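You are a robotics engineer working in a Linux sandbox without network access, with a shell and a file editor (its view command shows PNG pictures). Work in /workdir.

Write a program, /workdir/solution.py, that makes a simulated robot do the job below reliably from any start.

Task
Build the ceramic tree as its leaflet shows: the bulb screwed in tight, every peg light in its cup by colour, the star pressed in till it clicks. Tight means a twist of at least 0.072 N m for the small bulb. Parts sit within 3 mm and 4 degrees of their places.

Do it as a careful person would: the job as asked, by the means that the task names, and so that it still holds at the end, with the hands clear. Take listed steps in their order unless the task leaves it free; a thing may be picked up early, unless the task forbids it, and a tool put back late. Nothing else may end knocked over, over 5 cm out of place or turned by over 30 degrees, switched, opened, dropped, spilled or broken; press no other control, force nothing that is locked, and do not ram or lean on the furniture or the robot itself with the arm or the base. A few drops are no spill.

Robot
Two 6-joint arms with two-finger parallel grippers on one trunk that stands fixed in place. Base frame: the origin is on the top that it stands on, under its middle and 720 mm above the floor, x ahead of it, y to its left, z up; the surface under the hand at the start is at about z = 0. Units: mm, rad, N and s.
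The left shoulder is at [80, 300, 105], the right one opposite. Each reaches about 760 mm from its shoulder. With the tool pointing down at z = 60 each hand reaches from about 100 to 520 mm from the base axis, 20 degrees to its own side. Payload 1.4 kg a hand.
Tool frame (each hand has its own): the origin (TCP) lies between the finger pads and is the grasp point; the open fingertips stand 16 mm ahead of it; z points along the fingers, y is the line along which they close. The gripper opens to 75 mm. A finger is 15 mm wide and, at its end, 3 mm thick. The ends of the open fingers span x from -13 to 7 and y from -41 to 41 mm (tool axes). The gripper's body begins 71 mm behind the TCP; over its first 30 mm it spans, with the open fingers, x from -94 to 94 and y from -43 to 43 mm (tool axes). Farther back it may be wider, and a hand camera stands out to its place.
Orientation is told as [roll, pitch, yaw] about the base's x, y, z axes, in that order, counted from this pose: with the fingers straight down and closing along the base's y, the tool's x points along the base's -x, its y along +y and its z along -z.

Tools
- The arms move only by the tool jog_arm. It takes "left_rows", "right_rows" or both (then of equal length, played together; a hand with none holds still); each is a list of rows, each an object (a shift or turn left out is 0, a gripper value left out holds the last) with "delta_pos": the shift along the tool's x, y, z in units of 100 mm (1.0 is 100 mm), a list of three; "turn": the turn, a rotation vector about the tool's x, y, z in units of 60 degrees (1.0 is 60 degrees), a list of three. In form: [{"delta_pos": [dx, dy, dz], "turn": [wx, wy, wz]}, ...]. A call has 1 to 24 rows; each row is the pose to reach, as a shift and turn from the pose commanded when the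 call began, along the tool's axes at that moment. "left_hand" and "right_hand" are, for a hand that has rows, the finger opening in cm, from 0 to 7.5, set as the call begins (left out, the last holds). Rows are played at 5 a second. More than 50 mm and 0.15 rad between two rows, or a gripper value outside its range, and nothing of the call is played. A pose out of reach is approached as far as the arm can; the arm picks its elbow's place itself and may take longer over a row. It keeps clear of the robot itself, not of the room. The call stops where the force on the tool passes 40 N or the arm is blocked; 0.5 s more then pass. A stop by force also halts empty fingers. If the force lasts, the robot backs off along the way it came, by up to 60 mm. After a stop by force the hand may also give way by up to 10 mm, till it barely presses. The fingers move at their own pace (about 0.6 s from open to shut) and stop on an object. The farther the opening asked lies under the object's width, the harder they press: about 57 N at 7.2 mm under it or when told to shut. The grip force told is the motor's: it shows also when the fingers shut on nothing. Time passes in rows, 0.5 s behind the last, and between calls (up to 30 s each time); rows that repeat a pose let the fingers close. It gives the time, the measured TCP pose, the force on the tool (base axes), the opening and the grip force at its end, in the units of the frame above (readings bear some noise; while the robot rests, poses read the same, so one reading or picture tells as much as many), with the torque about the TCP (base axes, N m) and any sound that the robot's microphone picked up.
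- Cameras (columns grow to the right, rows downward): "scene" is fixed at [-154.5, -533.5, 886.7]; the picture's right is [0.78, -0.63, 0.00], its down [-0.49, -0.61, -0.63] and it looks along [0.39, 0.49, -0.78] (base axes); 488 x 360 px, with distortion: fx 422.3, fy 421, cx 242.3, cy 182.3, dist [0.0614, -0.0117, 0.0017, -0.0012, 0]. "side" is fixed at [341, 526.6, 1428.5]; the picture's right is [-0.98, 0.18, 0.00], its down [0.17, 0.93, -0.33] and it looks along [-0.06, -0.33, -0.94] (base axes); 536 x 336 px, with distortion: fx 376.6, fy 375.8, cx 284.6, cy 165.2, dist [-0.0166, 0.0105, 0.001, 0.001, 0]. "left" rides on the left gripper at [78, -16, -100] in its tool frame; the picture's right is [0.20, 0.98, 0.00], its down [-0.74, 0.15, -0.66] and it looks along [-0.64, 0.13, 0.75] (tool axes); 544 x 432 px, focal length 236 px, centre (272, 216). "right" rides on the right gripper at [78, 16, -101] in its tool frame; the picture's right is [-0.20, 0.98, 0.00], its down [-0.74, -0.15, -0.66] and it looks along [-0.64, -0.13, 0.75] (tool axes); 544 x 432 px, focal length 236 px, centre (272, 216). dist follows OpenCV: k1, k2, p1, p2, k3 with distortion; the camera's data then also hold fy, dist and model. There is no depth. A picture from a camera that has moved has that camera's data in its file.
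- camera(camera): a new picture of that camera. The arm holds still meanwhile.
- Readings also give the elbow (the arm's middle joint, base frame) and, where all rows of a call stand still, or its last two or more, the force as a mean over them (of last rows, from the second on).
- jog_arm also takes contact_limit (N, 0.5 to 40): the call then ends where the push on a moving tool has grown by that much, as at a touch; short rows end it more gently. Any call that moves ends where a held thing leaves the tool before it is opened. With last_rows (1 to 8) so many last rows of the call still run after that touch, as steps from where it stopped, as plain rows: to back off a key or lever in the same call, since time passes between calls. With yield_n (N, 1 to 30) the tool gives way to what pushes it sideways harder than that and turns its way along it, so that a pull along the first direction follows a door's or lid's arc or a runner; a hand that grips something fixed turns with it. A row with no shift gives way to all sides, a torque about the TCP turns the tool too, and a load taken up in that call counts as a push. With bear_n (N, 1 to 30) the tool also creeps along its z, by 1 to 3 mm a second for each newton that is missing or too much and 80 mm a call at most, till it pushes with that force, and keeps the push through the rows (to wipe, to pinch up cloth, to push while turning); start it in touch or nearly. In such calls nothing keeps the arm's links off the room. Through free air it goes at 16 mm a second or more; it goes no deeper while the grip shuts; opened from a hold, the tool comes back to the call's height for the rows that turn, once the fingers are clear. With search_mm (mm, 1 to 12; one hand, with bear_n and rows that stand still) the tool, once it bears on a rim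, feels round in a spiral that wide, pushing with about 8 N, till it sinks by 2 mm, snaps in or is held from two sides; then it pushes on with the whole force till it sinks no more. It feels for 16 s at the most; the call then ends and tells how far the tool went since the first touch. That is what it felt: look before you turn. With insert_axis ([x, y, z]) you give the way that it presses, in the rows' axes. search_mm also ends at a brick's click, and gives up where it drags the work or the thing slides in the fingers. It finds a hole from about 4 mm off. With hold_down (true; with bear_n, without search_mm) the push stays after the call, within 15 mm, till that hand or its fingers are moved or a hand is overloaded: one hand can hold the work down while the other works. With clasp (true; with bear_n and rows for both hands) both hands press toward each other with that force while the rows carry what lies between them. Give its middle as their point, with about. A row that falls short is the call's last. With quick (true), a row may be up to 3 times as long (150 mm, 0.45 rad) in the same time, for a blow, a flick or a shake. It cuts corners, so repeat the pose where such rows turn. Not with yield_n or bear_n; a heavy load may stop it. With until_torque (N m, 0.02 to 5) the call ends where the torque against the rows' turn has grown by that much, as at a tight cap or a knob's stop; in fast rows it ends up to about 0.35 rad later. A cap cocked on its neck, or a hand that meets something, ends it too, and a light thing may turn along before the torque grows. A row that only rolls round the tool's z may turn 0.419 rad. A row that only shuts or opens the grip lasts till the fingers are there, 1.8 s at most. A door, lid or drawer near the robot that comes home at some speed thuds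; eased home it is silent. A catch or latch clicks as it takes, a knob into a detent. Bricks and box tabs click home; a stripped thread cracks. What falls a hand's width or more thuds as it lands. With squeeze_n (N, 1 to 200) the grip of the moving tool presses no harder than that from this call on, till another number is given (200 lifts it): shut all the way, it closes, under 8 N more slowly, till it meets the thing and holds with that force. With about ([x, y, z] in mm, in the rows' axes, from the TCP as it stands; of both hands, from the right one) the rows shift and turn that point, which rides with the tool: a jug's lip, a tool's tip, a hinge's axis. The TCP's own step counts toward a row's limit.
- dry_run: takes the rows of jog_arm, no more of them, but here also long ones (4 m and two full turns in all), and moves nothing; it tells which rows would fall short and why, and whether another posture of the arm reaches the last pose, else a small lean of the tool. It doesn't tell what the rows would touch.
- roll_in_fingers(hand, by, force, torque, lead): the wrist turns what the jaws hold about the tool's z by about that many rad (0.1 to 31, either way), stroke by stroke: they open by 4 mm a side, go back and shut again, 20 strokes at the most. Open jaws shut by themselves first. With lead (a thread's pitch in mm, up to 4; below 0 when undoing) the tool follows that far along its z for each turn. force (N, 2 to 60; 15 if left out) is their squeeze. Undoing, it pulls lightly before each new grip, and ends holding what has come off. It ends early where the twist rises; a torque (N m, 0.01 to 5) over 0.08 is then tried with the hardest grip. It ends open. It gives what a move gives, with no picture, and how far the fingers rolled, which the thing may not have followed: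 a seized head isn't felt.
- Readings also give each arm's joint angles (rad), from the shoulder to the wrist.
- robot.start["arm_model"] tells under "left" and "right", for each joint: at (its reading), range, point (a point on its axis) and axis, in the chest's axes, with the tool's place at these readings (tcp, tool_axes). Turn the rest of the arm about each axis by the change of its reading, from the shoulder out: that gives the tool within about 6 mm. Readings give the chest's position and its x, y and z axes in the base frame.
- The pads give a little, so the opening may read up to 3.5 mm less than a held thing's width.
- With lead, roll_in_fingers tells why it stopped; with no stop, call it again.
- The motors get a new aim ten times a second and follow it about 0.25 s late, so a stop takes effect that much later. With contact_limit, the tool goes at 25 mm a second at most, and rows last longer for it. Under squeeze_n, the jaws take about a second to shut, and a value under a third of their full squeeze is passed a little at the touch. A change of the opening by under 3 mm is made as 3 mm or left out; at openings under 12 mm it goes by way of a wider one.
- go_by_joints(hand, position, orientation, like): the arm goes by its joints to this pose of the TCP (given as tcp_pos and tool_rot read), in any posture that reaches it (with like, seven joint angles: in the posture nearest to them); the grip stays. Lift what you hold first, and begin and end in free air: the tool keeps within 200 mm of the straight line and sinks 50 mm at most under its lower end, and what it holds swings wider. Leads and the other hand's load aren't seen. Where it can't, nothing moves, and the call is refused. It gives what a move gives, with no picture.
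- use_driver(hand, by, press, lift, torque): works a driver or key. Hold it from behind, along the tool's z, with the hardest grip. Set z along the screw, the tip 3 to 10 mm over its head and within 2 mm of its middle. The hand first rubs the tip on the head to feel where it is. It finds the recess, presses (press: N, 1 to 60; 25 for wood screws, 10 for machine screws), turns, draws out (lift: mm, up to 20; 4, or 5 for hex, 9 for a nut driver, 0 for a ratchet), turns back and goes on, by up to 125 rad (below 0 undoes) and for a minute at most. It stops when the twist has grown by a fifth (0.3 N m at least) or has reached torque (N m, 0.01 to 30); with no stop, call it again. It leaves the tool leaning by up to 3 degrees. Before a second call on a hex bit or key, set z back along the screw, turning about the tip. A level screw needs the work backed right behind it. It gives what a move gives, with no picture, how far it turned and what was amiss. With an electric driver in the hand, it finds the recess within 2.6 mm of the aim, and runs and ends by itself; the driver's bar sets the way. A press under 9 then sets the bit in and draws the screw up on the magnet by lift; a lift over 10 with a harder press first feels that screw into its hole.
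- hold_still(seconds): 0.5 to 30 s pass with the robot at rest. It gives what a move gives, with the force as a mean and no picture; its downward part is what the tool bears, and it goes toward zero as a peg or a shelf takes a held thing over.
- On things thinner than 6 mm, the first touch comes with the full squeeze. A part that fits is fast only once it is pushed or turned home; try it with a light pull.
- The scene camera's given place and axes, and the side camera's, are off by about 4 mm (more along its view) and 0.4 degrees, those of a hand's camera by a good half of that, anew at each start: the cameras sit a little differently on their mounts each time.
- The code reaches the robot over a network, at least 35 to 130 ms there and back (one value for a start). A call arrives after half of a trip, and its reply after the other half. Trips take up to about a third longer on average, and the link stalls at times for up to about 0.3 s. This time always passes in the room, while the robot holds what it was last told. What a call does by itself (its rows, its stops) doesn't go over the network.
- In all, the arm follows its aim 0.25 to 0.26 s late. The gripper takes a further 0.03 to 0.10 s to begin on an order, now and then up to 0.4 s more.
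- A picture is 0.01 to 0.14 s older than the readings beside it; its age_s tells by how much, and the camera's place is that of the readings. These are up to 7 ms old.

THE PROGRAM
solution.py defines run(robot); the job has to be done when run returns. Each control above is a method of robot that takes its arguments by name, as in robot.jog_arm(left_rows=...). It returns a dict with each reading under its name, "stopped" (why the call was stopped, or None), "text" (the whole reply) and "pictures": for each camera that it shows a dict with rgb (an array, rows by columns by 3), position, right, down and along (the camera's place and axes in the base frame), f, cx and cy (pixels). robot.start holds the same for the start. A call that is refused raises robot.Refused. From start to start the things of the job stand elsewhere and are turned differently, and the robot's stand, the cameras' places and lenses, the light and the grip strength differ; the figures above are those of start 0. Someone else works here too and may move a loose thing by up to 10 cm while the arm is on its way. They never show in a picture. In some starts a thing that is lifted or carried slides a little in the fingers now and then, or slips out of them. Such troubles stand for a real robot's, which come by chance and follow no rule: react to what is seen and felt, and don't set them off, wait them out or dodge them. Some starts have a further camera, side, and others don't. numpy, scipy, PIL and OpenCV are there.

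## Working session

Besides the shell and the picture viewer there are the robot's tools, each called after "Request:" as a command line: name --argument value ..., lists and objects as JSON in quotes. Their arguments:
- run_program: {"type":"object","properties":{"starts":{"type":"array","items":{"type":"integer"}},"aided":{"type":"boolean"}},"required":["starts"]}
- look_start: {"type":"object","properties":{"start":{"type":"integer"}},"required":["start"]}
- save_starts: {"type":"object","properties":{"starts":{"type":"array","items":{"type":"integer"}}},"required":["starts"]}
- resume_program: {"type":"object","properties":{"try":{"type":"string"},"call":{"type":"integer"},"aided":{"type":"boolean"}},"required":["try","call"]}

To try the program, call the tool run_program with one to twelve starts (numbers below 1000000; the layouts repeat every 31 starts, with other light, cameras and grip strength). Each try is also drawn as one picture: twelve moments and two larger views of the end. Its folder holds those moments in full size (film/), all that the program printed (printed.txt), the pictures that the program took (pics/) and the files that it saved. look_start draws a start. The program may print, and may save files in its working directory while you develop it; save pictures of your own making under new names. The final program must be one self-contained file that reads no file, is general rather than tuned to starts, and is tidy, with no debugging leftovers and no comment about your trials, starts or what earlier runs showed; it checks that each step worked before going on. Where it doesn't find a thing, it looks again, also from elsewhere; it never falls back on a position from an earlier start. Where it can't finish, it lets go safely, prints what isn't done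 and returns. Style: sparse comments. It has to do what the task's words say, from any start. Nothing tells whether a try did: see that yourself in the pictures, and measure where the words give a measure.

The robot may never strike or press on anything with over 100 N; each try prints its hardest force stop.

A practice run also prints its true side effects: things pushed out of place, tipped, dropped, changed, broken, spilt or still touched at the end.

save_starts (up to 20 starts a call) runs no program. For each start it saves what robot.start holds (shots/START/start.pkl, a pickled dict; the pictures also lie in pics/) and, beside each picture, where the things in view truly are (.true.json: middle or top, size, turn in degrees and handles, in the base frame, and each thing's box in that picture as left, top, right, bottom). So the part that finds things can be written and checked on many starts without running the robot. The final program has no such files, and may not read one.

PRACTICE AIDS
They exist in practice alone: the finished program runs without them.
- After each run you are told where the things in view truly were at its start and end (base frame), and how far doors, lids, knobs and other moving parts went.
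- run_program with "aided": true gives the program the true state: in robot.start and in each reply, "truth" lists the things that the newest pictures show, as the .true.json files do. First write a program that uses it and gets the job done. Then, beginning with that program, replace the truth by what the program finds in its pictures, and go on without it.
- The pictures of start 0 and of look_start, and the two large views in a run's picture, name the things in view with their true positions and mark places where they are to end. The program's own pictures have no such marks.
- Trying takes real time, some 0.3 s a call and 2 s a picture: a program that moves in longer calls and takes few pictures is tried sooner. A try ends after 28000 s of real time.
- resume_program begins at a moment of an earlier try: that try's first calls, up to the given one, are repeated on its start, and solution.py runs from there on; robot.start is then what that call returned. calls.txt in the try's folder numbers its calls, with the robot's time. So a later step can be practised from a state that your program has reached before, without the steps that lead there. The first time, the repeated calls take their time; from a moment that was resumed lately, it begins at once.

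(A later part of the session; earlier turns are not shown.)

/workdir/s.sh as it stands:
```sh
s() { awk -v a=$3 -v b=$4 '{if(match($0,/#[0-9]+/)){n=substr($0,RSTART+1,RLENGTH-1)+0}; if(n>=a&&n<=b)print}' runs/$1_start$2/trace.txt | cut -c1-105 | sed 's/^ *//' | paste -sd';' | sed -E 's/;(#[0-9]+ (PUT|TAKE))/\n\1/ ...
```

Request:
run_program --starts '[1269,1272,1268]' --aided true

```text
start 1269: the program ran to its end; ended at 1900 s after 1070 calls; force stops 0; side effects: none; picture: runs/032_start1269/film.png
truly, at the start (base frame, mm): large tree tier middle [456.0, 396.0, 43.0], turned 47.0 degrees; red peg light middle [219.0, 505.0, 6.0], turned -158.0 degrees; yellow peg light middle [252.0, -245.0, 27.0], turned 145.0 degrees; yellow peg light middle [294.0, -364.0, 27.0], turned -32.0 degrees; red peg light middle [231.0, 229.0, 27.0], turned -10.0 degrees; yellow peg light middle [364.0, -499.0, 17.0], turned -64.0 degrees; medium tree tier middle [388.0, -232.0, 41.0], turned -22.0 degrees; blue peg light middle [290.0, 378.0, 27.0], turned -85.0 degrees; blue peg light middle [275.0, -335.0, 29.0], turned -90.0 degrees; small tree tier middle [425.0, 66.0, 43.0], turned 148.0 degrees; orange peg light middle [308.0, 328.0, 16.0], turned 93.0 degrees; orange peg light middle [275.0, -295.0, 29.0], turned -90.0 degrees; orange peg light middle [315.0, -402.0, 27.0], turned 146.0 degrees; small bulb middle [402.0, -435.0, 21.0], turned 55.0 degrees; yellow star middle [435.0, -410.0, 43.0], turned -90.0 degrees; tree work board middle [355.0, 245.0, 11.0], turned -90.0 degrees
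truly, at the end (base frame, mm): large tree tier middle [297.0, 87.0, 73.0], turned -31.0 degrees; red peg light middle [226.0, 131.0, 69.0], turned 116.0 degrees; yellow peg light middle [369.0, 44.0, 69.0], turned 131.0 degrees; red peg light middle [370.0, 128.0, 69.0], turned -61.0 degrees; yellow peg light middle [224.0, 47.0, 69.0], turned -9.0 degrees; yellow peg light middle [300.0, 170.0, 69.0], turned 101.0 degrees; medium tree tier middle [298.0, 88.0, 121.0], turned 29.0 degrees; blue peg light middle [349.0, 116.0, 122.0], turned -93.0 degrees; blue peg light middle [270.0, 139.0, 122.0], turned 120.0 degrees; blue peg light middle [326.0, 37.0, 122.0], turned -135.0 degrees; blue peg light middle [247.0, 60.0, 122.0], turned 20.0 degrees; small tree tier middle [297.0, 89.0, 169.0], turned 147.0 degrees; orange peg light middle [269.0, 107.0, 174.0], turned 109.0 degrees; orange peg light middle [296.0, 56.0, 174.0], turned 18.0 degrees; orange peg light middle [327.0, 104.0, 174.0], turned -161.0 degrees; yellow star middle [297.0, 89.0, 221.0], turned 88.0 degrees
#52 FETCH bulb(398,-438,21 T96)
   SOUND 608 thud
#903 TROUBLE the blue peg light has turned in the fingers
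calls 1070 pics 196 cpu 160

start 1272: the program ran to its end; ended at 1249 s after 719 calls; force stops 0; side effects: none; picture: runs/032_start1272/film.png
truly, at the start (base frame, mm): large tree tier middle [459.0, 421.0, 43.0], turned 97.0 degrees; red peg light middle [281.0, 483.0, 17.0], turned -2.0 degrees; yellow peg light middle [304.0, -241.0, 27.0], turned 114.0 degrees; red peg light middle [270.0, 295.0, 29.0], turned -90.0 degrees; yellow peg light middle [321.0, -358.0, 27.0], turned -56.0 degrees; yellow peg light middle [236.0, -431.0, 27.0], turned -81.0 degrees; medium tree tier middle [432.0, -275.0, 41.0], turned 165.0 degrees; blue peg light middle [270.0, 375.0, 29.0], turned -90.0 degrees; blue peg light middle [251.0, -223.0, 27.0], turned -171.0 degrees; blue peg light middle [335.0, 254.0, 27.0], turned 30.0 degrees; blue peg light middle [275.0, -335.0, 29.0], turned -90.0 degrees; small tree tier middle [441.0, 66.0, 43.0], turned 66.0 degrees; orange peg light middle [270.0, 335.0, 29.0], turned -90.0 degrees; orange peg light middle [275.0, -295.0, 29.0], turned -90.0 degrees; orange peg light middle [309.0, -403.0, 27.0], turned -145.0 degrees; small bulb middle [355.0, -410.0, 37.0], turned -90.0 degrees
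truly, at the end (base frame, mm): large tree tier middle [294.0, 85.0, 73.0], turned 31.0 degrees; yellow peg light middle [367.0, 44.0, 69.0], turned 104.0 degrees; red peg light middle [366.0, 127.0, 69.0], turned -60.0 degrees; yellow peg light middle [293.0, 169.0, 69.0], turned 22.0 degrees; yellow peg light middle [222.0, 43.0, 69.0], turned -19.0 degrees; medium tree tier middle [294.0, 87.0, 121.0], turned -150.0 degrees; blue peg light middle [264.0, 137.0, 122.0], turned -170.0 degrees; blue peg light middle [344.0, 116.0, 122.0], turned 62.0 degrees; blue peg light middle [243.0, 57.0, 122.0], turned -40.0 degrees; small tree tier middle [294.0, 86.0, 169.0], turned 30.0 degrees; orange peg light middle [265.0, 102.0, 174.0], turned -151.0 degrees; orange peg light middle [294.0, 52.0, 174.0], turned 11.0 degrees; orange peg light middle [322.0, 103.0, 174.0], turned -95.0 degrees; small bulb middle [295.0, 87.0, 68.0], turned -32.0 degrees; yellow star middle [294.0, 86.0, 221.0], turned 90.0 degrees; tree parts board middle [375.0, -340.0, 13.0], turned -90.0 degrees
calls 719 pics 151 cpu 76

start 1268: the program ran to its end; ended at 1918 s after 1107 calls; force stops 0; side effects: none; picture: runs/032_start1268/film.png
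truly, at the start (base frame, mm): large tree tier middle [437.0, 394.0, 43.0], turned 31.0 degrees; red peg light middle [270.0, 415.0, 29.0], turned -90.0 degrees; yellow peg light middle [227.0, -231.0, 27.0], turned -112.0 degrees; red peg light middle [270.0, 295.0, 29.0], turned -90.0 degrees; yellow peg light middle [330.0, -502.0, 17.0], turned -13.0 degrees; medium tree tier middle [430.0, -219.0, 41.0], turned 171.0 degrees; blue peg light middle [270.0, 375.0, 29.0], turned -90.0 degrees; blue peg light middle [250.0, -193.0, 27.0], turned -178.0 degrees; blue peg light middle [244.0, 246.0, 27.0], turned 29.0 degrees; blue peg light middle [353.0, -340.0, 27.0], turned 126.0 degrees; small tree tier middle [449.0, 0.0, 40.0], turned -7.0 degrees; orange peg light middle [270.0, 335.0, 29.0], turned -90.0 degrees; orange peg light middle [304.0, -317.0, 27.0], turned 130.0 degrees; orange peg light middle [305.0, -411.0, 27.0], turned -72.0 degrees; small bulb middle [374.0, -466.0, 21.0], turned -84.0 degrees; yellow star middle [435.0, -410.0, 43.0], turned -90.0 degrees
truly, at the end (base frame, mm): large tree tier middle [295.0, 86.0, 73.0], turned -30.0 degrees; yellow peg light middle [367.0, 44.0, 69.0], turned -120.0 degrees; red peg light middle [367.0, 128.0, 69.0], turned -60.0 degrees; yellow peg light middle [223.0, 44.0, 69.0], turned -41.0 degrees; red peg light middle [294.0, 3.0, 69.0], turned -65.0 degrees; medium tree tier middle [295.0, 87.0, 121.0], turned -150.0 degrees; blue peg light middle [325.0, 37.0, 122.0], turned -29.0 degrees; blue peg light middle [245.0, 58.0, 122.0], turned 174.0 degrees; small tree tier middle [433.0, -4.0, 40.0], turned -11.0 degrees; orange peg light middle [270.0, 335.0, 29.0], turned -90.0 degrees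; orange peg light middle [304.0, -317.0, 27.0], turned 130.0 degrees; orange peg light middle [305.0, -411.0, 27.0], turned -72.0 degrees; small bulb middle [295.0, 87.0, 68.0], turned -82.0 degrees; yellow star middle [435.0, -410.0, 43.0], turned -90.0 degrees; tree parts board middle [375.0, -340.0, 13.0], turned -90.0 degrees; tree work board middle [355.0, 245.0, 11.0], turned -90.0 degrees
#169 TROUBLE the bulb did not go in
#271 TROUBLE the bulb did not go in
#373 TROUBLE the bulb did not go in
#729 TROUBLE the medium tier has moved
#899 SEARCH small tier
#904 SEARCH small tier
#909 SEARCH small tier
#914 SEARCH small tier
#919 SEARCH small tier
The tree is not finished: the small tier could not be brought to its place. Not in place: star, small tier, orange peg light.
calls 1107 pics 227 cpu 105
```

```bash
cd /workdir; . ./s.sh; s 032 1268 0 480 | cut -c1-2600; echo; s 032 1268 700 1200 | cut -c1-900
```

```text
survey 52 18 lart(427,392,43 T0) medt(419,-222,42 T0) smat(439,-2,40 T10) stas(423,-413,42 S) bulb(362,-4
#52 TAKE right bulb(362,-469,21 T90) az 90 tilt 67.5;#61 held [0.5 -0.2 0.3|-0.4 -1.1 -1.1] [70 78];width 20.6
#61 PUT right [284.  85.  51.] built;#66 held [0.2 -0.1 0.5|-0.2 1.1 -0.4] [43 68];host [0.0 0.0 0.0|0.0 0.0 0.0] [12 65] -0.1;#69 held [-0.2 -0.1 -0.2|0.1 -2.1 0.4] [47 68];host [0.2 -0.5 -0.5|-0.1 0.0 0.0] [34 61] -0.1;dip0 [-1.3 -0.9 -7.4] [-2.3 -1.4 -6.9];dip2.5 [-1.9 -1.2 -6.9];dip4.5 [-1.8 -1.4 -6.6];dip0 [-1.8 -1.4 -6.6] [-2.  -1.4 -7. ];dip0 [ -0.8  -2.2 -10. ] [-1.7 -1.6 -9.4];dip2.5 [-2.4 -2.4 -9.3];dip4.5 [-2.8 -2.2 -9.2];dip0 [-2.8 -2.2 -9.2] [-2.4 -2.6 -9.3];dip0 [-2.2  0.8 -7.6] [-1.7  0.3 -7.5];dip2.5 [-1.5  0.3 -7.4];dip4.5 [-2.3  0.6 -7.5];dip0 [-2.3  0.6 -7.5] [-2.2  0.4 -7.6];dip0 [-1.4  0.1 -4.2] [-1.7  0.6 -3.7];dip2.5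 [-2.   0.6 -3.6];dip4.5 [-2.7  1.2 -3.7];up;dip0 [-3.8 -1.6 -8. ] [-4.5 -2.3 -7.2];dip2.5 [-5.3 -1.9 -6.9];dip4.5 [-6.9 -2.3 -6.4];dip0 [-6.9 -2.3 -6.4] [-7.7 -1.8 -6.6];dip0 [-2.2  1.6 -4.1] [-2.7  1.9 -3.8];dip2.5 [-3.6  2.8 -3.6];dip4.5 [-4.5  2.6 -3.3];up;dip0 [-1.5 -0.6 -4.7] [-2.5 -0.3 -4.4];dip2.5 [-2.7 -0.2 -4.6];dip4.5 [-3.1  0.  -4.4];up;dip0 [-0.4 -1.5 -4.4] [-1.6 -0.7 -4.2];dip2.5 [-1.7 -1.4 -4.1];dip4.5 [-2.3 -1.1 -3.5];up;dip0 [-4.3  2.5 -4.5] [-4.4  2.5 -4. ];dip2.5 [-4.5  2.5 -3.9];dip4.5 [-4.9  2.8 -3.7];up;#169 TROUBLE the bulb did not go in
#170 PUT right [284.  85.  51.] built;#172 held [-0.1 0.1 0.1|-0.2 0.7 -0.5] [48 68];host [0.0 0.0 0.0|0.0 0.0 0.0] [20 64] -0.1;#178 held [-0.1 -0.1 -0.1|0.2 -1.0 0.5] [50 69];host [0.0 -0.1 -0.3|-0.1 -0.0 0.0] [34 57] -0.1;dip0 [-0.4 -0.5 -4.3] [-1.2 -0.3 -4. ];dip2.5 [-1.6 -0.1 -3.9];dip4.5 [-1.9  0.  -3.4];up;dip0 [ 0.8  0.7 -5.2] [-0.4  1.1 -4.6];dip2.5 [-0.6  0.9 -4.6];dip4.5 [-0.3  0.5 -4.4];up;dip0 [-3.   1.9 -4.5] [-3.3  2.1 -3.9];dip2.5 [-3.8  1.5 -3.5];dip4.5 [-4.3  1.6 -3.4];up;dip0 [-0.2  0.5 -4.3] [-0.6  0.9 -4.3];dip2.5 [-1.3  1.3 -4.2];dip4.5 [-2.3  0.9 -3.6];up;dip0 [-2.4 -1.1 -4.5] [-3.  -0.7 -4. ];dip2.5 [-4.   0.2 -4. ];dip4.5 [-5.   0.  -3.5];up;dip0 [-1.6  1.9 -3.8] [-1.7  2.2 -3.5];dip2.5 [-2.   2.3 -3.5];dip4.5 [-2.2  2.4 -3.3];up;dip0 [-0.7 -1.9 -4.2] [-1.1 -1.8 -3.7];dip2.5 [-1.2 -2.2 -3.6];dip4.5 [-1.7 -2.  -3.5];up;dip0 [ 1.3 -2.  -4.1] [ 0.6 -2.1 -3.6];dip2.5 [ 0.5 -1.8 -3.6];dip4.5 [-0.  -1.5 -3.5];up;dip0 [-3.1  2.3 -3.8] [-3.3  3.1 -1.1];dip2.5 [-3.3  3.1 -1. ];dip4.5 [-3.5  3.  -0.8];up;#271 TROUBLE the bulb did not go in
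#272 PUT right [284.  85.  51.] built;#274 held [-0.0 0.0 0.3|-0.1 1.9 -0.2] [46 67];host [0.0 0.0 0.0|0.0 0.0 0.0] [16 55] -0.1;#276 held [-0.2 -0.2 -0.0|0.2 -1.5 0.5] [48 68];host [-0.0 0.1 -0.0|-0.0 -0.0 0.0] [28 75] -0.1;#283 held [-0.0 -0.0 -0.0|0.0 -0.8 0.2] [50 69];host [-0.4 0.4 -0.2|-0.1 -0.0 0.0] [28 53] -0.1;dip0 [-0.3  0.1 -4.4] [-1.   0.6 -4. ];dip2.5 [-1.5  0.7 -3.8];dip4.5 [-1.2  0.7 -3.6];up;dip0 [-0.3 -1.1 -4. ] [-0.9 -0.6 -3.7];dip2.5 [-1.5 -0.1 -3.7];dip4.5 [-1.5 -0.4 -3.5];up;dip0 [-1.9  0.7 -4.2] [-1.9  0.7 -3.7];dip2.5 [-1.9  0.4 -3.5];dip4.5 [-1.9  0.3 -3.2];up;dip0 [ 0.7  0.8 -5.3] [-0.8  1.  -4.9];dip2.5 [-1.1  0.8 -4.6];dip4.5 [-2.1  1.  -4. ];up;dip0 [-2.3 -0.5 -4. ] [-2.4 -1.1 -2.8];dip2.5 [-2.9 -0.8 -2.6];dip4.5 [-3.5 -0.7 -2.2];up;dip0 [ 0.3  1.4 -4.5] [-0.3  1.5 -4. ];dip2.5 [-0.5  1.5 -3.9];dip4.5 [-1.2  2.1 -3.9];up;dip0 [-1.5 -1.3 -3.9] [-3.4 -1.  -3.2];dip2.5 [-3.4 -1.1 -3. ];dip4.5 [-3.6 -0.7 -3. ];up;dip0 [ 0.7 -1.6 -4. ] [-0.5 -1.4 -3.6];dip2.5 [-1.8 -1.1 -3.3];dip4.5 [-2.1 -1.2 -3.1];up;dip0 [-3.1  2.5 -3.6] [-4.6  2.3 -1.8];dip2.5 [-5.4  2.9 -1.7];dip4.5 [-5.8  2.7 -0.8];up;#373 TROUBLE the bulb did not go in
#374 PUT right [284.  85.  51.] built;#377 held [-0.2 0.1 -0.0|-0.3 1.4 -0.7] [62 74];#381 held [0.0 -0.0 -0.0|-0.1 0.2 -0.2] [59 73];#384 down [-0.6 0.1 -2.1|0.5 -0.5 0.1];#387 EXAMINE bulb(303,-76,14 T89);found ['bulb(301,-77,11 T97)']
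#392 TAKE right bulb(301,-77,11 T97) az 90 tilt 60.0;#404 held [0.3 -0.3 -0.1|0.1 2.0 0.1] [38 65];width 20.6
#404 PUT right [284.  85.  51.] built;#407 held [0.6 -0.4 -0.1|-0.3 -1.5 -0.5] [50 63];host [0.8 -0.2 -0.0|-0.1 0.0 -0.0] [44 69] -0.2;#410 held [0.0 0.1 -0.2|0.2 0.2 0.4] [48 62];host [-0.6 1.0 -0.2|-0.1 -0.0 -0.0] [47 98] -0.2;dip0 [-0.2  0.1 -3.8] [-0.6  0.7  3.7];IN [-0.  0.];bear 5 [288.7  77.8  84.6] [-2.2, 0.0, 3.5];bear 0 [288.5  78.6  85. ] [-0.6, -0.6, -0.6];#420 down [0.6 -0.3 -1.4|0.2 -0.8 -0.9];host [-0.0 0.7 -0.2|-0.1 -0.1 -0.0] [ 84 132] -0.2;#423 check [0.4 -0.4 2.9|0.7 0.4 -1.0] 0.89;host [-0.1 -0.4 -0.0|-0.2 0.1 0.0] [149 189] -0.1;screw #442 7.1 0.03 0.05 6;host [0.3 -0.4 0.0|-0.2 0.2 -0.0] [149 190] -0.2;screw #452 5.9 0.05 0.08 6;host [0.1 -0.3 -0.0|-0.2 0.1 0.0] [144 189] -0.1;screw #462 4.6 0.06 0.01 6;host [-0.0 -0.3 -0.0|-0.2 0.1 0.0] [148 187] -0.1;screw #472 3.4 0.00 0.04 6;host [0.4 0.1 0.5|-0.2 0.2 0.0] [143 187] -0.1

#707 held [0.1 0.1 -0.2|-0.2 0.2 0.1] [42 71];host [-0.3 0.1 -0.1|0.1 -0.0 0.0] [204 394] -90.7;shows True [1.2 -0.4 -1.0|-0 2;#707 down [-1.1 0.0 1.0|1.8 -0.0 -0.1];host [0.6 -0.2 0.3|-0.2 0.0 -0.0] [171 367] -90.7;#710 check [0.1 -0.2 -0.5|-0.3 -1.1 0.2] 0.9;#710 TRUE lart@710[296.0, 86.0] medt@710[409.0, -266.0] smat@710[433.0, -4.0] smab@710[295.0, 87.0] ye;EST [284.4  84.7] lar[ 0.2 -1.8];#710 STRAIGHT [-0.2 1.8 -0.8|0.3 0.1 0.6];#719 held [0.0 0.0 0.0|0.0 0.0 0.0] [ 32 412];#725 check [-0.2 -1.7 0.8|0.2 1.5 -0.2] None;#725 TRUE lart@725[295.0, 86.0] medt@725[409.0, -266.0] smat@725[433.0, -4.0] smab@710[295.0, 87.0] ye;EST [284.4  84.7] lar[-0.2 -1.7]
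#725 TAKE right medt(419,-222,42 T0) az 20 tilt -22.5;#729 TROUBLE the medium tier has moved;#729 EXAMINE medt(397,-268,41 T0);found ['medt(397,-269,42 T0)']
#735 TAKE right medt(397,-269,42 T0) az 20 tilt -22.5;#746 held [0.5 -0.7 0.0|0.0 -0.0 0.1] [154 273];width 35.0
#746 PUT right [284.  85.  90.] built;#749 held [-0.0 0.0 -0.0|0.0 0.1 -0.0] [160 273];#752 held [0.0 -0.0 -0.1|-0.1 -0.5 -0.1] [161 275];#757 held [-0.0 0.0 -0.0|0.0 0.0 -0.0] [161 276];dip0 [-0.2  0.2 -3.9] [-0.2  0.6  5.6];IN [0. 0.];#766 down [0.9 1.0 -0.8|1.8 -1.1 -0.4];#769 check [-0.0 0.3 0.4|-0.1 0.1 0.9] 0.64;#769 TRUE lart@769[295.0, 86.0] medt@769[295.0, 87.0] smat@769[433.0, -4.0] smab@710[295.0, 87.0] yels;EST [284.4  84.7] lar[-0.2 -1.7] med[-0.   0.3];#769 STRAIGHT [0.0 -0.3 -0.4|0.1 -0.1 -0.9];#769 TRUE lart@769[295.0, 86.0] medt@769[295.0, 87.0] smat@769[433.0, -4.0] smab@710[295.0, 87.0] yels;EST [284.4  84.7] lar[-0.2 -1.7] med[-0.   0.3]
#769 TAKE right blul(341,-343,26 T2) az 310 tilt -22.5;#782 held [0.6 -0.7 -0.0|-0.0 0.0 -0.0] [53 59];width 11.2
#782 PUT right [234.  55. 106.] built;#785 held [0.5 -0.1 -0.4|-0.2 0.9 0.1] [45 61];host [0.3 -0.2 -0.4|0.1 -0.1 -0.0] [128 205] -59.3;#787 held [-0.1 0.1 -0.4|0.5 -0.2 -0.2] [39 59];host [-0.4 0.1 0.2|-0.0 -0.0 0.1] [126 185] -59.2;dip0 [-0.1  0.1 -2.8] [0.2 0.3 0.7];dip2.5 [-0.3  0.   4.4];dip4.5 [ 0.9 -0.7  9.5];IN [0. 0.];#799 held [0.6 0.0 -0.3|-0.2 1.4 0.1] [28 61];host [0.2 0.2 -0.2|-0.0 0.0 -0.5] [103 179] -59.7;shows True [-0.5 -1.1 0.1 3;#799 down [-0.5 -0.1 0.1|1.9 -0.3 -0.3];host [-0.1 -0.1 -0.3|0.0 0.0 -0.1] [140 226] -59.8;#802 check [-0.7 -0.3 1.9|0.2 -0.5 -0.1] 0.93
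#802 TAKE left blul(238,-195,26 T1) az 310 tilt -22.5;#814 held [-0.3 -1.0 -0.4|1.3 -0.5 -0.5] [50 59];width 11.5
#814 PUT left [255. 136. 105.] built;#818 held [0.3 -0.1 0.0|-0.4 0.2 0.2] [40 58];host [-0.2 -0.2 0.2|0.1 -0.0 0.1] [116 199] -59.7;#820 held [0.0 0.4 -0.6|-0.4 0.4 0.2] [37 59];host [0.3 0.1 0.1|0.1 0.1 0.0] [118 181] -59.7;dip0 [-0.1 -0.3 -3.6] [-0.2 -0.1  2.4];dip2.5 [0.1 0.1 5. ];IN [0. 0.];#826 held [0.6 -0.5 0.1|0.4 0.5 -0.2] [26 59];host [-0.1 -0.4 -0.0|-0.0 -0.0 -0.0] [ 88 159] -59.7;shows True [-1.0 0.6 0.0 2;#826 down [0.2 0.0 -0.3|-0.9 -0.7 0.1];host [-0.3 -0.5 -0.2|0.1 0.0 -0.1] [112 212] -59.9;#829 check [-0.0 0.0 3.1|-3.7 -2.9 0.5] 0.88
#829 TAKE left blul(234,245,26 T1) az 10 tilt -15.0;#839 held [-0.0 -0.8 0.2|-0.3 -0.3 0.1] [42 53];width 11.5
#839 PUT left [314.  33. 105.] built;#842 held [0.1 0.1 -0.2|-0.0 -0.0 0.0] [43 53];host [0.1 0.8 0.2|-0.4 -0.2 -0.1] [112 362] -60.0;#845 held [0.1 -0.0 -0.1|0.1 -0.2 0.0] [41 49];host [-0.0 0.2 0.1|0.2 -0.2 0.3] [115 384] -59.6;dip0 [ 0.3  0.2 -2.3] [-0.1 -0.1  3.6];dip2.5 [-0.7  0.3  7.9];IN [0. 0.];#856 held [0.0 0.0 0.0|0.0 0.0 0.0] [27 49];host [-0.1 -0.2 0.0|0.1 0.1 -0.0] [101 407] -59.7;shows True [0.2 0.2 -0.9| 1;#856 down [-0.0 0.0 1.0|-0.4 -1.3 0.0];host [0.3 -0.0 -0.4|-0.3 0.0 -0.2] [110 359] -59.9;#859 check [0.4 -0.2 -1.2|0.3 0.4 -0.1] 0.9
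#859 TAKE left blul(260,373,29 S) az 20 tilt -15.0;#875 held [-0.7 -0.9 -0.1|0.5 -0.6 -0.1] [42 52];width 11.2
#875 PUT left [335. 114. 105.] built;#877 held [-0.1 -0.1 0.0|-0.1 -0.1 -0.0] [46 49];host [0.5 -0.2 0.1|0.2 -0.1 0.0] [126 342] -59.8;#880 held [-0.0 0.0 0.1|0.2 -0.3 -0.1] [44 47];host [-0.1 0.2 -0.1|0.1 0.1 0.1] [139 389] -59.8;dip0 [ 0.2 -0.3 -3.3] [0.  0.2 1.9];dip2.5 [-0.2 -0.2  2.3];dip4.5 [-0.5  0.1  6.6];IN [0. 0.];#888 held [0.0 0.0 0.0|0.0 0.0 0.0] [30 51];host [-0.3 -0.2 0.5|-0.0 0.1 0.1] [125 409] -59.6;shows True [0.0 -0.0 -0.2 1;#888 down [0.4 0.1 -0.2|-0.0 -1.0 0.4];host [0.3 -0.1 -0.2|0.0 -0.2 0.1] [127 342] -59.6;#891 check [0.0 0.1 -0.8|0.1 -0.1 -0.2] 0.83;#891 TRUE lart@891[295.0, 86.0] medt@891[295.0, 87.0] smat@891[433.0, -4.0] smab@875[295.0, 87.0] yels;EST [284.4  84.7] lar[-0.2 -1.7] med[ 0.2 -0.2];#891 STRAIGHT [-0.2 0.2 -0.1|-0.2 0.2 -0.6];#891 TRUE lart@891[295.0, 86.0] medt@891[295.0, 87.0] smat@891[433.0, -4.0] smab@875[295.0, 87.0] yels;EST [284.4  84.7] la
```

```bash
cd /workdir && . ./s.sh; s 032 1269 0 200 | cut -c1-1500; for n in 1269 1272 1268; do echo == $n; grep -E -A1 'TRUE|STRAIGHT' runs/032_start$n/trace.txt | grep -E 'TRUE|EST|STRAIGHT' | cut -c1-190; done
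```

```text
survey 52 18 lart(457,394,43 T0) medt(385,-235,41 T0) smat(424,63,43 T0) stas(431,-413,42 S) bulb(398,-43;#52 FETCH bulb(398,-438,21 T96);#62 LAYDOWN;#70 EXAMINE bulb(197,-78,13 T95);found ['bulb(198,-80,11 T87)']
#74 TAKE left bulb(198,-80,11 T87) az 90 tilt 67.5;#88 held [-1.1 -1.0 0.2|0.2 4.5 0.3] [39 57];width 20.9
#88 PUT left [294.  85.  51.] built;#93 held [0.3 0.2 0.2|0.2 0.1 0.5] [43 58];host [0.2 -0.2 -0.1|0.1 0.0 0.0] [45 69] -0.3;#96 held [-0.1 -0.1 0.3|0.1 1.2 0.2] [42 57];host [0.2 0.0 -0.3|0.1 0.0 0.0] [34 94] -0.3;dip0 [-0.5  0.  -2.9] [0.  1.  0.6];dip2.5 [0.8 2.1 2. ];dip4.5 [1.5 2.3 4. ];IN [ 0. -0.];bear 5 [296.8  94.5  86.7] [2.2, 0.6, 4.2];bear 0 [296.5  94.2  86.6] [0.5, 0.0, 0.4];#106 down [0.6 0.9 -1.0|0.3 -0.9 -0.0];host [0.2 -0.2 -0.4|0.1 -0.0 0.0] [ 81 124] -0.3;#109 check [0.3 0.6 2.5|0.2 0.3 0.4] 0.88;host [0.1 -0.9 0.5|-0.2 0.2 0.0] [145 193] -0.3;screw #133 7.4 0.06 0.03 6;host [0.3 -0.1 0.2|-0.2 0.1 0.0] [144 184] -0.3;screw #143 5.9 0.05 0.03 6;host [-0.1 -0.3 0.3|-0.2 0.1 0.0] [145 183] -0.3;screw #153 4.7 0.00 0.04 6;host [0.4 0.0 0.2|-0.2 0.1 0.0] [141 182] -0.3;screw #163 3.5 0.03 0.03 6;host [0.1 0.0 0.3|-0.2 0.1 0.0] [142 185] -0.3;screw #173 2.4 0.03 0.03 6;host [0.4 -0.0 0.2|-0.2 0.2 0.0] [143 178] -0.3;screw #183 1.1 0.04 0.11 6;host [0.3 0.5 0.3|-0.2 0.1 0.0] [140 180] -0.3;screw #190 0.9 0.14 0.10 14;host [-0.7 0.1 0.1|-0.2 0.1 0.0] [141 182] -0.3;screw #200 0.9 0.30 0.22 16
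== 1269
   #201 TRUE lart@200[456.0, 396.0] medt@200[388.0, -232.0] smat@200[425.0, 66.0] smab@200[295.0, 87.0] yels@109[435.0, -410.0] tres@109[295.0, 87.0]
   EST [294.1  84.9] 
   #243 TRUE lart@243[297.0, 87.0] medt@243[388.0, -232.0] smat@243[425.0, 66.0] smab@243[295.0, 87.0] yels@243[435.0, -410.0] tres@243[295.0, 87.0]
   EST [294.1  84.9] lar[ 1.2 -0.6]
#243 STRAIGHT [-1.2 0.6 -0.3|-0.2 0.2 1.1]
   #243 TRUE lart@243[297.0, 87.0] medt@243[388.0, -232.0] smat@243[425.0, 66.0] smab@243[295.0, 87.0] yels@243[435.0, -410.0] tres@243[295.0, 87.0]
   EST [294.1  84.9] lar[ 1.2 -0.6]
   #433 TRUE lart@433[296.0, 87.0] medt@433[388.0, -232.0] smat@433[425.0, 66.0] smab@433[295.0, 87.0] yels@416[435.0, -410.0] tres@273[295.0, 87.0]
   EST [294.1  84.9] lar[ 0.5 -0. ]
#433 STRAIGHT [-0.5 0.0 -1.1|0.2 0.4 0.9]
   #433 TRUE lart@433[296.0, 87.0] medt@433[388.0, -232.0] smat@433[425.0, 66.0] smab@433[295.0, 87.0] yels@416[435.0, -410.0] tres@273[295.0, 87.0]
   EST [294.1  84.9] lar[ 0.5 -0. ]
   #477 TRUE lart@477[296.0, 87.0] medt@477[296.0, 88.0] smat@477[425.0, 66.0] smab@477[295.0, 87.0] yels@442[435.0, -410.0] tres@273[295.0, 87.0]
   EST [294.1  84.9] lar[ 0.5 -0. ] med[0.1 0.4]
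#477 STRAIGHT [-0.1 -0.4 -0.0|0.2 0.2 0.3]
   #477 TRUE lart@477[296.0, 87.0] medt@477[296.0, 88.0] smat@477[425.0, 66.0] smab@477[295.0, 87.0] yels@442[435.0, -410.0] tres@273[295.0, 87.0]
   EST [294.1  84.9] lar[ 0.5 -0. ] med[0.1 0.4]
   #593 TRUE lart@593[297.0, 88.0] medt@593[296.0, 88.0] smat@593[425.0, 66.0] smab@593[295.0, 87.0] yels@553[435.0, -410.0] tres@273[295.0, 87.0]
   EST [294.1  84.9] lar[ 0.5 -0. ] med[0.4 1.4]
#593 STRAIGHT [-0.4 -1.4 -0.4|0.2 0.5 0.2]
   #593 TRUE lart@593[297.0, 88.0] medt@593[296.0, 88.0] smat@593[425.0, 66.0] smab@593[295.0, 87.0] yels@553[435.0, -410.0] tres@273[295.0, 87.0]
   EST [294.1  84.9] lar[ 0.5 -0. ] med[0.4 1.4]
   #638 TRUE lart@638[297.0, 87.0] medt@638[298.0, 86.0] smat@638[297.0, 87.0] smab@593[295.0, 87.0] yels@553[435.0, -410.0] tres@273[295.0, 87.0]
   EST [294.1  84.9] lar[ 0.5 -0. ] med[0.4 1.4] sma[0.8 0.2]
#638 STRAIGHT [-0.8 -0.2 -0.1|-0.2 -0.2 0.3]
   #638 TRUE lart@638[297.0, 87.0] medt@638[298.0, 86.0] smat@638[297.0, 87.0] smab@593[295.0, 87.0] yels@553[435.0, -410.0] tres@273[295.0, 87.0]
   EST [294.1  84.9] lar[ 0.5 -0. ] med[0.4 1.4] sma[0.8 0.2]
   #734 TRUE lart@734[297.0, 87.0] medt@734[298.0, 86.0] smat@734[298.0, 86.0] smab@734[295.0, 87.0] yels@734[435.0, -410.0] tres@273[295.0, 87.0]
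   EST [294.1  84.9] lar[ 0.5 -0. ] med[0.4 1.4] sma[ 2.2 -1.2]
#734 STRAIGHT [-2.2 1.2 -0.7|-0.1 -0.2 1.2]
   #752 TRUE lart@752[297.0, 87.0] medt@752[298.0, 86.0] smat@752[296.0, 87.0] smab@734[295.0, 87.0] yels@734[435.0, -410.0] tres@273[295.0, 87.0]
   EST [294.1  84.9] lar[ 0.5 -0. ] med[0.4 1.4] sma[ 0.4 -0.3]
   #875 TRUE lart@875[297.0, 87.0] medt@875[298.0, 86.0] smat@875[296.0, 86.0] smab@867[295.0, 87.0] yels@867[296.0, 86.0] tres@273[295.0, 87.0]
   EST [294.1  84.9] lar[1.7 0.5] med[ 1.  -0.1] sma[ 0.5 -0.3]
   #947 TRUE lart@947[297.0, 87.0] medt@947[299.0, 88.0] smat@947[300.0, 88.0] smab@939[295.0, 87.0] yels@939[300.0, 88.0] tres@273[295.0, 87.0]
   EST [294.1  84.9] lar[1.9 0.6] med[4.1 1. ] sma[4.3 1.3]
   #947 TRUE lart@947[297.0, 87.0] medt@947[299.0, 88.0] smat@947[300.0, 88.0] smab@939[295.0, 87.0] yels@939[300.0, 88.0] tres@273[295.0, 87.0]
   EST [294.1  84.9] lar[1.9 0.6] med[4.1 1. ] sma[4.3 1.3]
#947 STRAIGHT [-4.3 -1.3 -0.7|0.1 0.1 4.2]
   #995 TRUE lart@995[297.0, 87.0] medt@995[298.0, 87.0] smat@995[297.0, 87.0] smab@995[295.0, 87.0] yels@977[297.0, 87.0] tres@273[295.0, 87.0]
   EST [294.1  84.9] lar[1.9 0.6] med[4.1 1. ] sma[ 1.1 -0.4]
   #1069 TRUE lart@1069[297.0, 87.0] medt@1069[298.0, 88.0] smat@1069[297.0, 89.0] smab@1067[295.0, 87.0] yels@1067[297.0, 89.0] tres@273[295.0, 87.0]
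   EST [294.1  84.9] lar[1.6 0.5] med[2.5 0.7] sma[1.3 1.7]
== 1272
   #177 TRUE lart@176[459.0, 421.0] medt@176[432.0, -275.0] smat@176[441.0, 66.0] smab@22[355.0, -410.0]
   EST [282.1  84. ] 
   #209 TRUE lart@209[295.0, 85.0] medt@209[432.0, -275.0] smat@209[441.0, 66.0] smab@22[355.0, -410.0]
   EST [282.1  84. ] lar[ 0.1 -1.2]
#209 STRAIGHT [-0.1 1.2 0.3|0.0 -0.1 -0.2]
   #209 TRUE lart@209[295.0, 85.0] medt@209[432.0, -275.0] smat@209[441.0, 66.0] smab@22[355.0, -410.0]
   EST [282.1  84. ] lar[ 0.1 -1.2]
   #367 TRUE lart@367[294.0, 85.0] medt@367[432.0, -275.0] smat@367[441.0, 66.0] smab@352[295.0, 87.0]
   EST [282.1  84. ] lar[-1.7 -0.6]
#367 STRAIGHT [1.7 0.6 -1.0|-0.0 -0.0 -0.7]
   #367 TRUE lart@367[294.0, 85.0] medt@367[432.0, -275.0] smat@367[441.0, 66.0] smab@352[295.0, 87.0]
   EST [282.1  84. ] lar[-1.7 -0.6]
   #405 TRUE lart@405[294.0, 85.0] medt@405[294.0, 87.0] smat@405[441.0, 66.0] smab@405[295.0, 87.0]
   EST [282.1  84. ] lar[-1.7 -0.6] med[-0.8  0.6]
#405 STRAIGHT [0.8 -0.6 -0.1|0.1 -0.0 -0.0]
   #405 TRUE lart@405[294.0, 85.0] medt@405[294.0, 87.0] smat@405[441.0, 66.0] smab@405[295.0, 87.0]
   EST [282.1  84. ] lar[-1.7 -0.6] med[-0.8  0.6]
   #513 TRUE lart@513[294.0, 85.0] medt@513[294.0, 87.0] smat@513[441.0, 66.0] smab@500[295.0, 87.0]
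   EST [282.1  84. ] lar[-1.7 -0.6] med[-1.1  1.2]
#513 STRAIGHT [1.1 -1.2 0.5|-0.0 -0.0 -0.1]
   #513 TRUE lart@513[294.0, 85.0] medt@513[294.0, 87.0] smat@513[441.0, 66.0] smab@500[295.0, 87.0]
   EST [282.1  84. ] lar[-1.7 -0.6] med[-1.1  1.2]
   #544 TRUE lart@544[294.0, 85.0] medt@544[294.0, 87.0] smat@544[293.0, 85.0] smab@500[295.0, 87.0]
   EST [282.1  84. ] lar[-1.7 -0.6] med[-1.1  1.2] sma[-0.9 -0.9]
#544 STRAIGHT [0.9 0.9 0.2|0.0 -0.0 -0.3]
   #544 TRUE lart@544[294.0, 85.0] medt@544[294.0, 87.0] smat@544[293.0, 85.0] smab@500[295.0, 87.0]
   EST [282.1  84. ] lar[-1.7 -0.6] med[-1.1  1.2] sma[-0.9 -0.9]
   #635 TRUE lart@635[294.0, 85.0] medt@635[294.0, 87.0] smat@635[294.0, 86.0] smab@500[295.0, 87.0]
   EST [282.1  84. ] lar[-1.7 -0.6] med[-1.1  1.2] sma[ 0.2 -1. ]
#635 STRAIGHT [-0.2 1.0 -0.1|0.1 -0.1 -3.3]
   #656 TRUE lart@656[294.0, 85.0] medt@656[294.0, 87.0] smat@656[294.0, 86.0] smab@500[295.0, 87.0]
   EST [282.1  84. ] lar[-1.7 -0.6] med[-1.1  1.2] sma[-0.8 -0.5]
   #718 TRUE lart@718[294.0, 85.0] medt@718[294.0, 87.0] smat@718[294.0, 86.0] smab@500[295.0, 87.0]
   EST [282.1  84. ] lar[-0.9 -1.5] med[-1.2  0.7] sma[-1.4 -0.3]
== 1268
   #501 TRUE lart@500[437.0, 395.0] medt@500[430.0, -219.0] smat@500[433.0, -4.0] smab@500[295.0, 87.0] yels@500[435.0, -410.0] tres@500[295.0, 87.0]
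   EST [284.4  84.7] 
   #539 TRUE lart@539[295.0, 86.0] medt@539[430.0, -219.0] smat@539[433.0, -4.0] smab@514[295.0, 87.0] yels@514[435.0, -410.0] tres@500[295.0, 87.0]
   EST [284.4  84.7] lar[ 0.2 -0.8]
#539 STRAIGHT [-0.2 0.8 0.3|-0.2 0.1 -0.1]
   #539 TRUE lart@539[295.0, 86.0] medt@539[430.0, -219.0] smat@539[433.0, -4.0] smab@514[295.0, 87.0] yels@514[435.0, -410.0] tres@500[295.0, 87.0]
   EST [284.4  84.7] lar[ 0.2 -0.8]
   #710 TRUE lart@710[296.0, 86.0] medt@710[409.0, -266.0] smat@710[433.0, -4.0] smab@710[295.0, 87.0] yels@710[435.0, -410.0] tres@710[295.0, 87.0]
   EST [284.4  84.7] lar[ 0.2 -1.8]
#710 STRAIGHT [-0.2 1.8 -0.8|0.3 0.1 0.6]
   #725 TRUE lart@725[295.0, 86.0] medt@725[409.0, -266.0] smat@725[433.0, -4.0] smab@710[295.0, 87.0] yels@710[435.0, -410.0] tres@710[295.0, 87.0]
   EST [284.4  84.7] lar[-0.2 -1.7]
   #769 TRUE lart@769[295.0, 86.0] medt@769[295.0, 87.0] smat@769[433.0, -4.0] smab@710[295.0, 87.0] yels@710[435.0, -410.0] tres@710[295.0, 87.0]
   EST [284.4  84.7] lar[-0.2 -1.7] med[-0.   0.3]
#769 STRAIGHT [0.0 -0.3 -0.4|0.1 -0.1 -0.9]
   #769 TRUE lart@769[295.0, 86.0] medt@769[295.0, 87.0] smat@769[433.0, -4.0] smab@710[295.0, 87.0] yels@710[435.0, -410.0] tres@710[295.0, 87.0]
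   EST [284.4  84.7] lar[-0.2 -1.7] med[-0.   0.3]
   #891 TRUE lart@891[295.0, 86.0] medt@891[295.0, 87.0] smat@891[433.0, -4.0] smab@875[295.0, 87.0] yels@710[435.0, -410.0] tres@710[295.0, 87.0]
   EST [284.4  84.7] lar[-0.2 -1.7] med[ 0.2 -0.2]
#891 STRAIGHT [-0.2 0.2 -0.1|-0.2 0.2 -0.6]
   #891 TRUE lart@891[295.0, 86.0] medt@891[295.0, 87.0] smat@891[433.0, -4.0] smab@875[295.0, 87.0] yels@710[435.0, -410.0] tres@710[295.0, 87.0]
   EST [284.4  84.7] lar[-0.2 -1.7] med[ 0.2 -0.2]
```

```bash
cd /workdir && ls runs/032_start1268/film; sed -n '/#891 TRUE/,$p' runs/032_start1268/trace.txt | tail -42 | cut -c1-130 | paste -sd';' | cut -c1-2500; python - <<'EOF'
import cv2,glob,numpy as np
out=[]
for d,ks in(('032_start1268',(2,3,4)),('030_start1269',(5,7,8))):
    fs=sorted(glob.glob(f'runs/{d}/film/*'));row=[]
    for k in ks:
        im=cv2.imread(fs[k]);h,w=im.shape[:2];c=im[int(h*.2):int(h*.75),int(w*.28):int(w*.78)];c=cv2.resize(c,(520,430),interpolation=cv2.INTER_CUBIC);cv2.putText(c,d[-4:]+' '+fs[k].split('/')[-1],(5,20),0,.6,(255,255,255),2);row.append(c)
    out.append(np.hstack(row))
cv2.imwrite('v/a.png',np.vstack(out))
EOF
```

```text
00_0s.png
01_52s.png
02_130s.png
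03_204s.png
04_317s.png
05_486s.png
06_667s.png
07_869s.png
08_1072s.png
09_1323s.png
10_1631s.png
11_1918s.png
#1015 EXAMINE smat(422,-6,40 T9);   found [];#1021 SEARCH small tier;#1022 EXAMINE smat(422,-6,40 T9);   found [];#1028 SEARCH small tier;#1030 TROUBLE the small tier could not be brought to its place;#1030 EXAMINE smat(422,-6,40 T9);   found [];#1035 SEARCH small tier;#1036 EXAMINE smat(422,-6,40 T9);   found [];#1042 SEARCH small tier;#1043 EXAMINE smat(422,-6,40 T9);   found [];#1049 SEARCH small tier;#1050 EXAMINE smat(422,-6,40 T9);   found [];#1056 SEARCH small tier;#1057 EXAMINE smat(422,-6,40 T9);   found [];#1063 SEARCH small tier;#1064 EXAMINE smat(422,-6,40 T9);   found [];#1070 SEARCH small tier;#1071 EXAMINE smat(422,-6,40 T9);   found [];#1077 SEARCH small tier;#1078 EXAMINE smat(422,-6,40 T9);   found [];#1084 SEARCH small tier;#1085 EXAMINE smat(422,-6,40 T9);   found [];#1091 SEARCH small tier;#1092 EXAMINE smat(422,-6,40 T9);   found [];#1098 SEARCH small tier;#1099 EXAMINE smat(422,-6,40 T9);   found [];#1105 SEARCH small tier;The tree is not finished: the small tier could not be brought to its place. Not in place: star, small tier, orange peg light.;calls 1107 pics 227 cpu 105
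```

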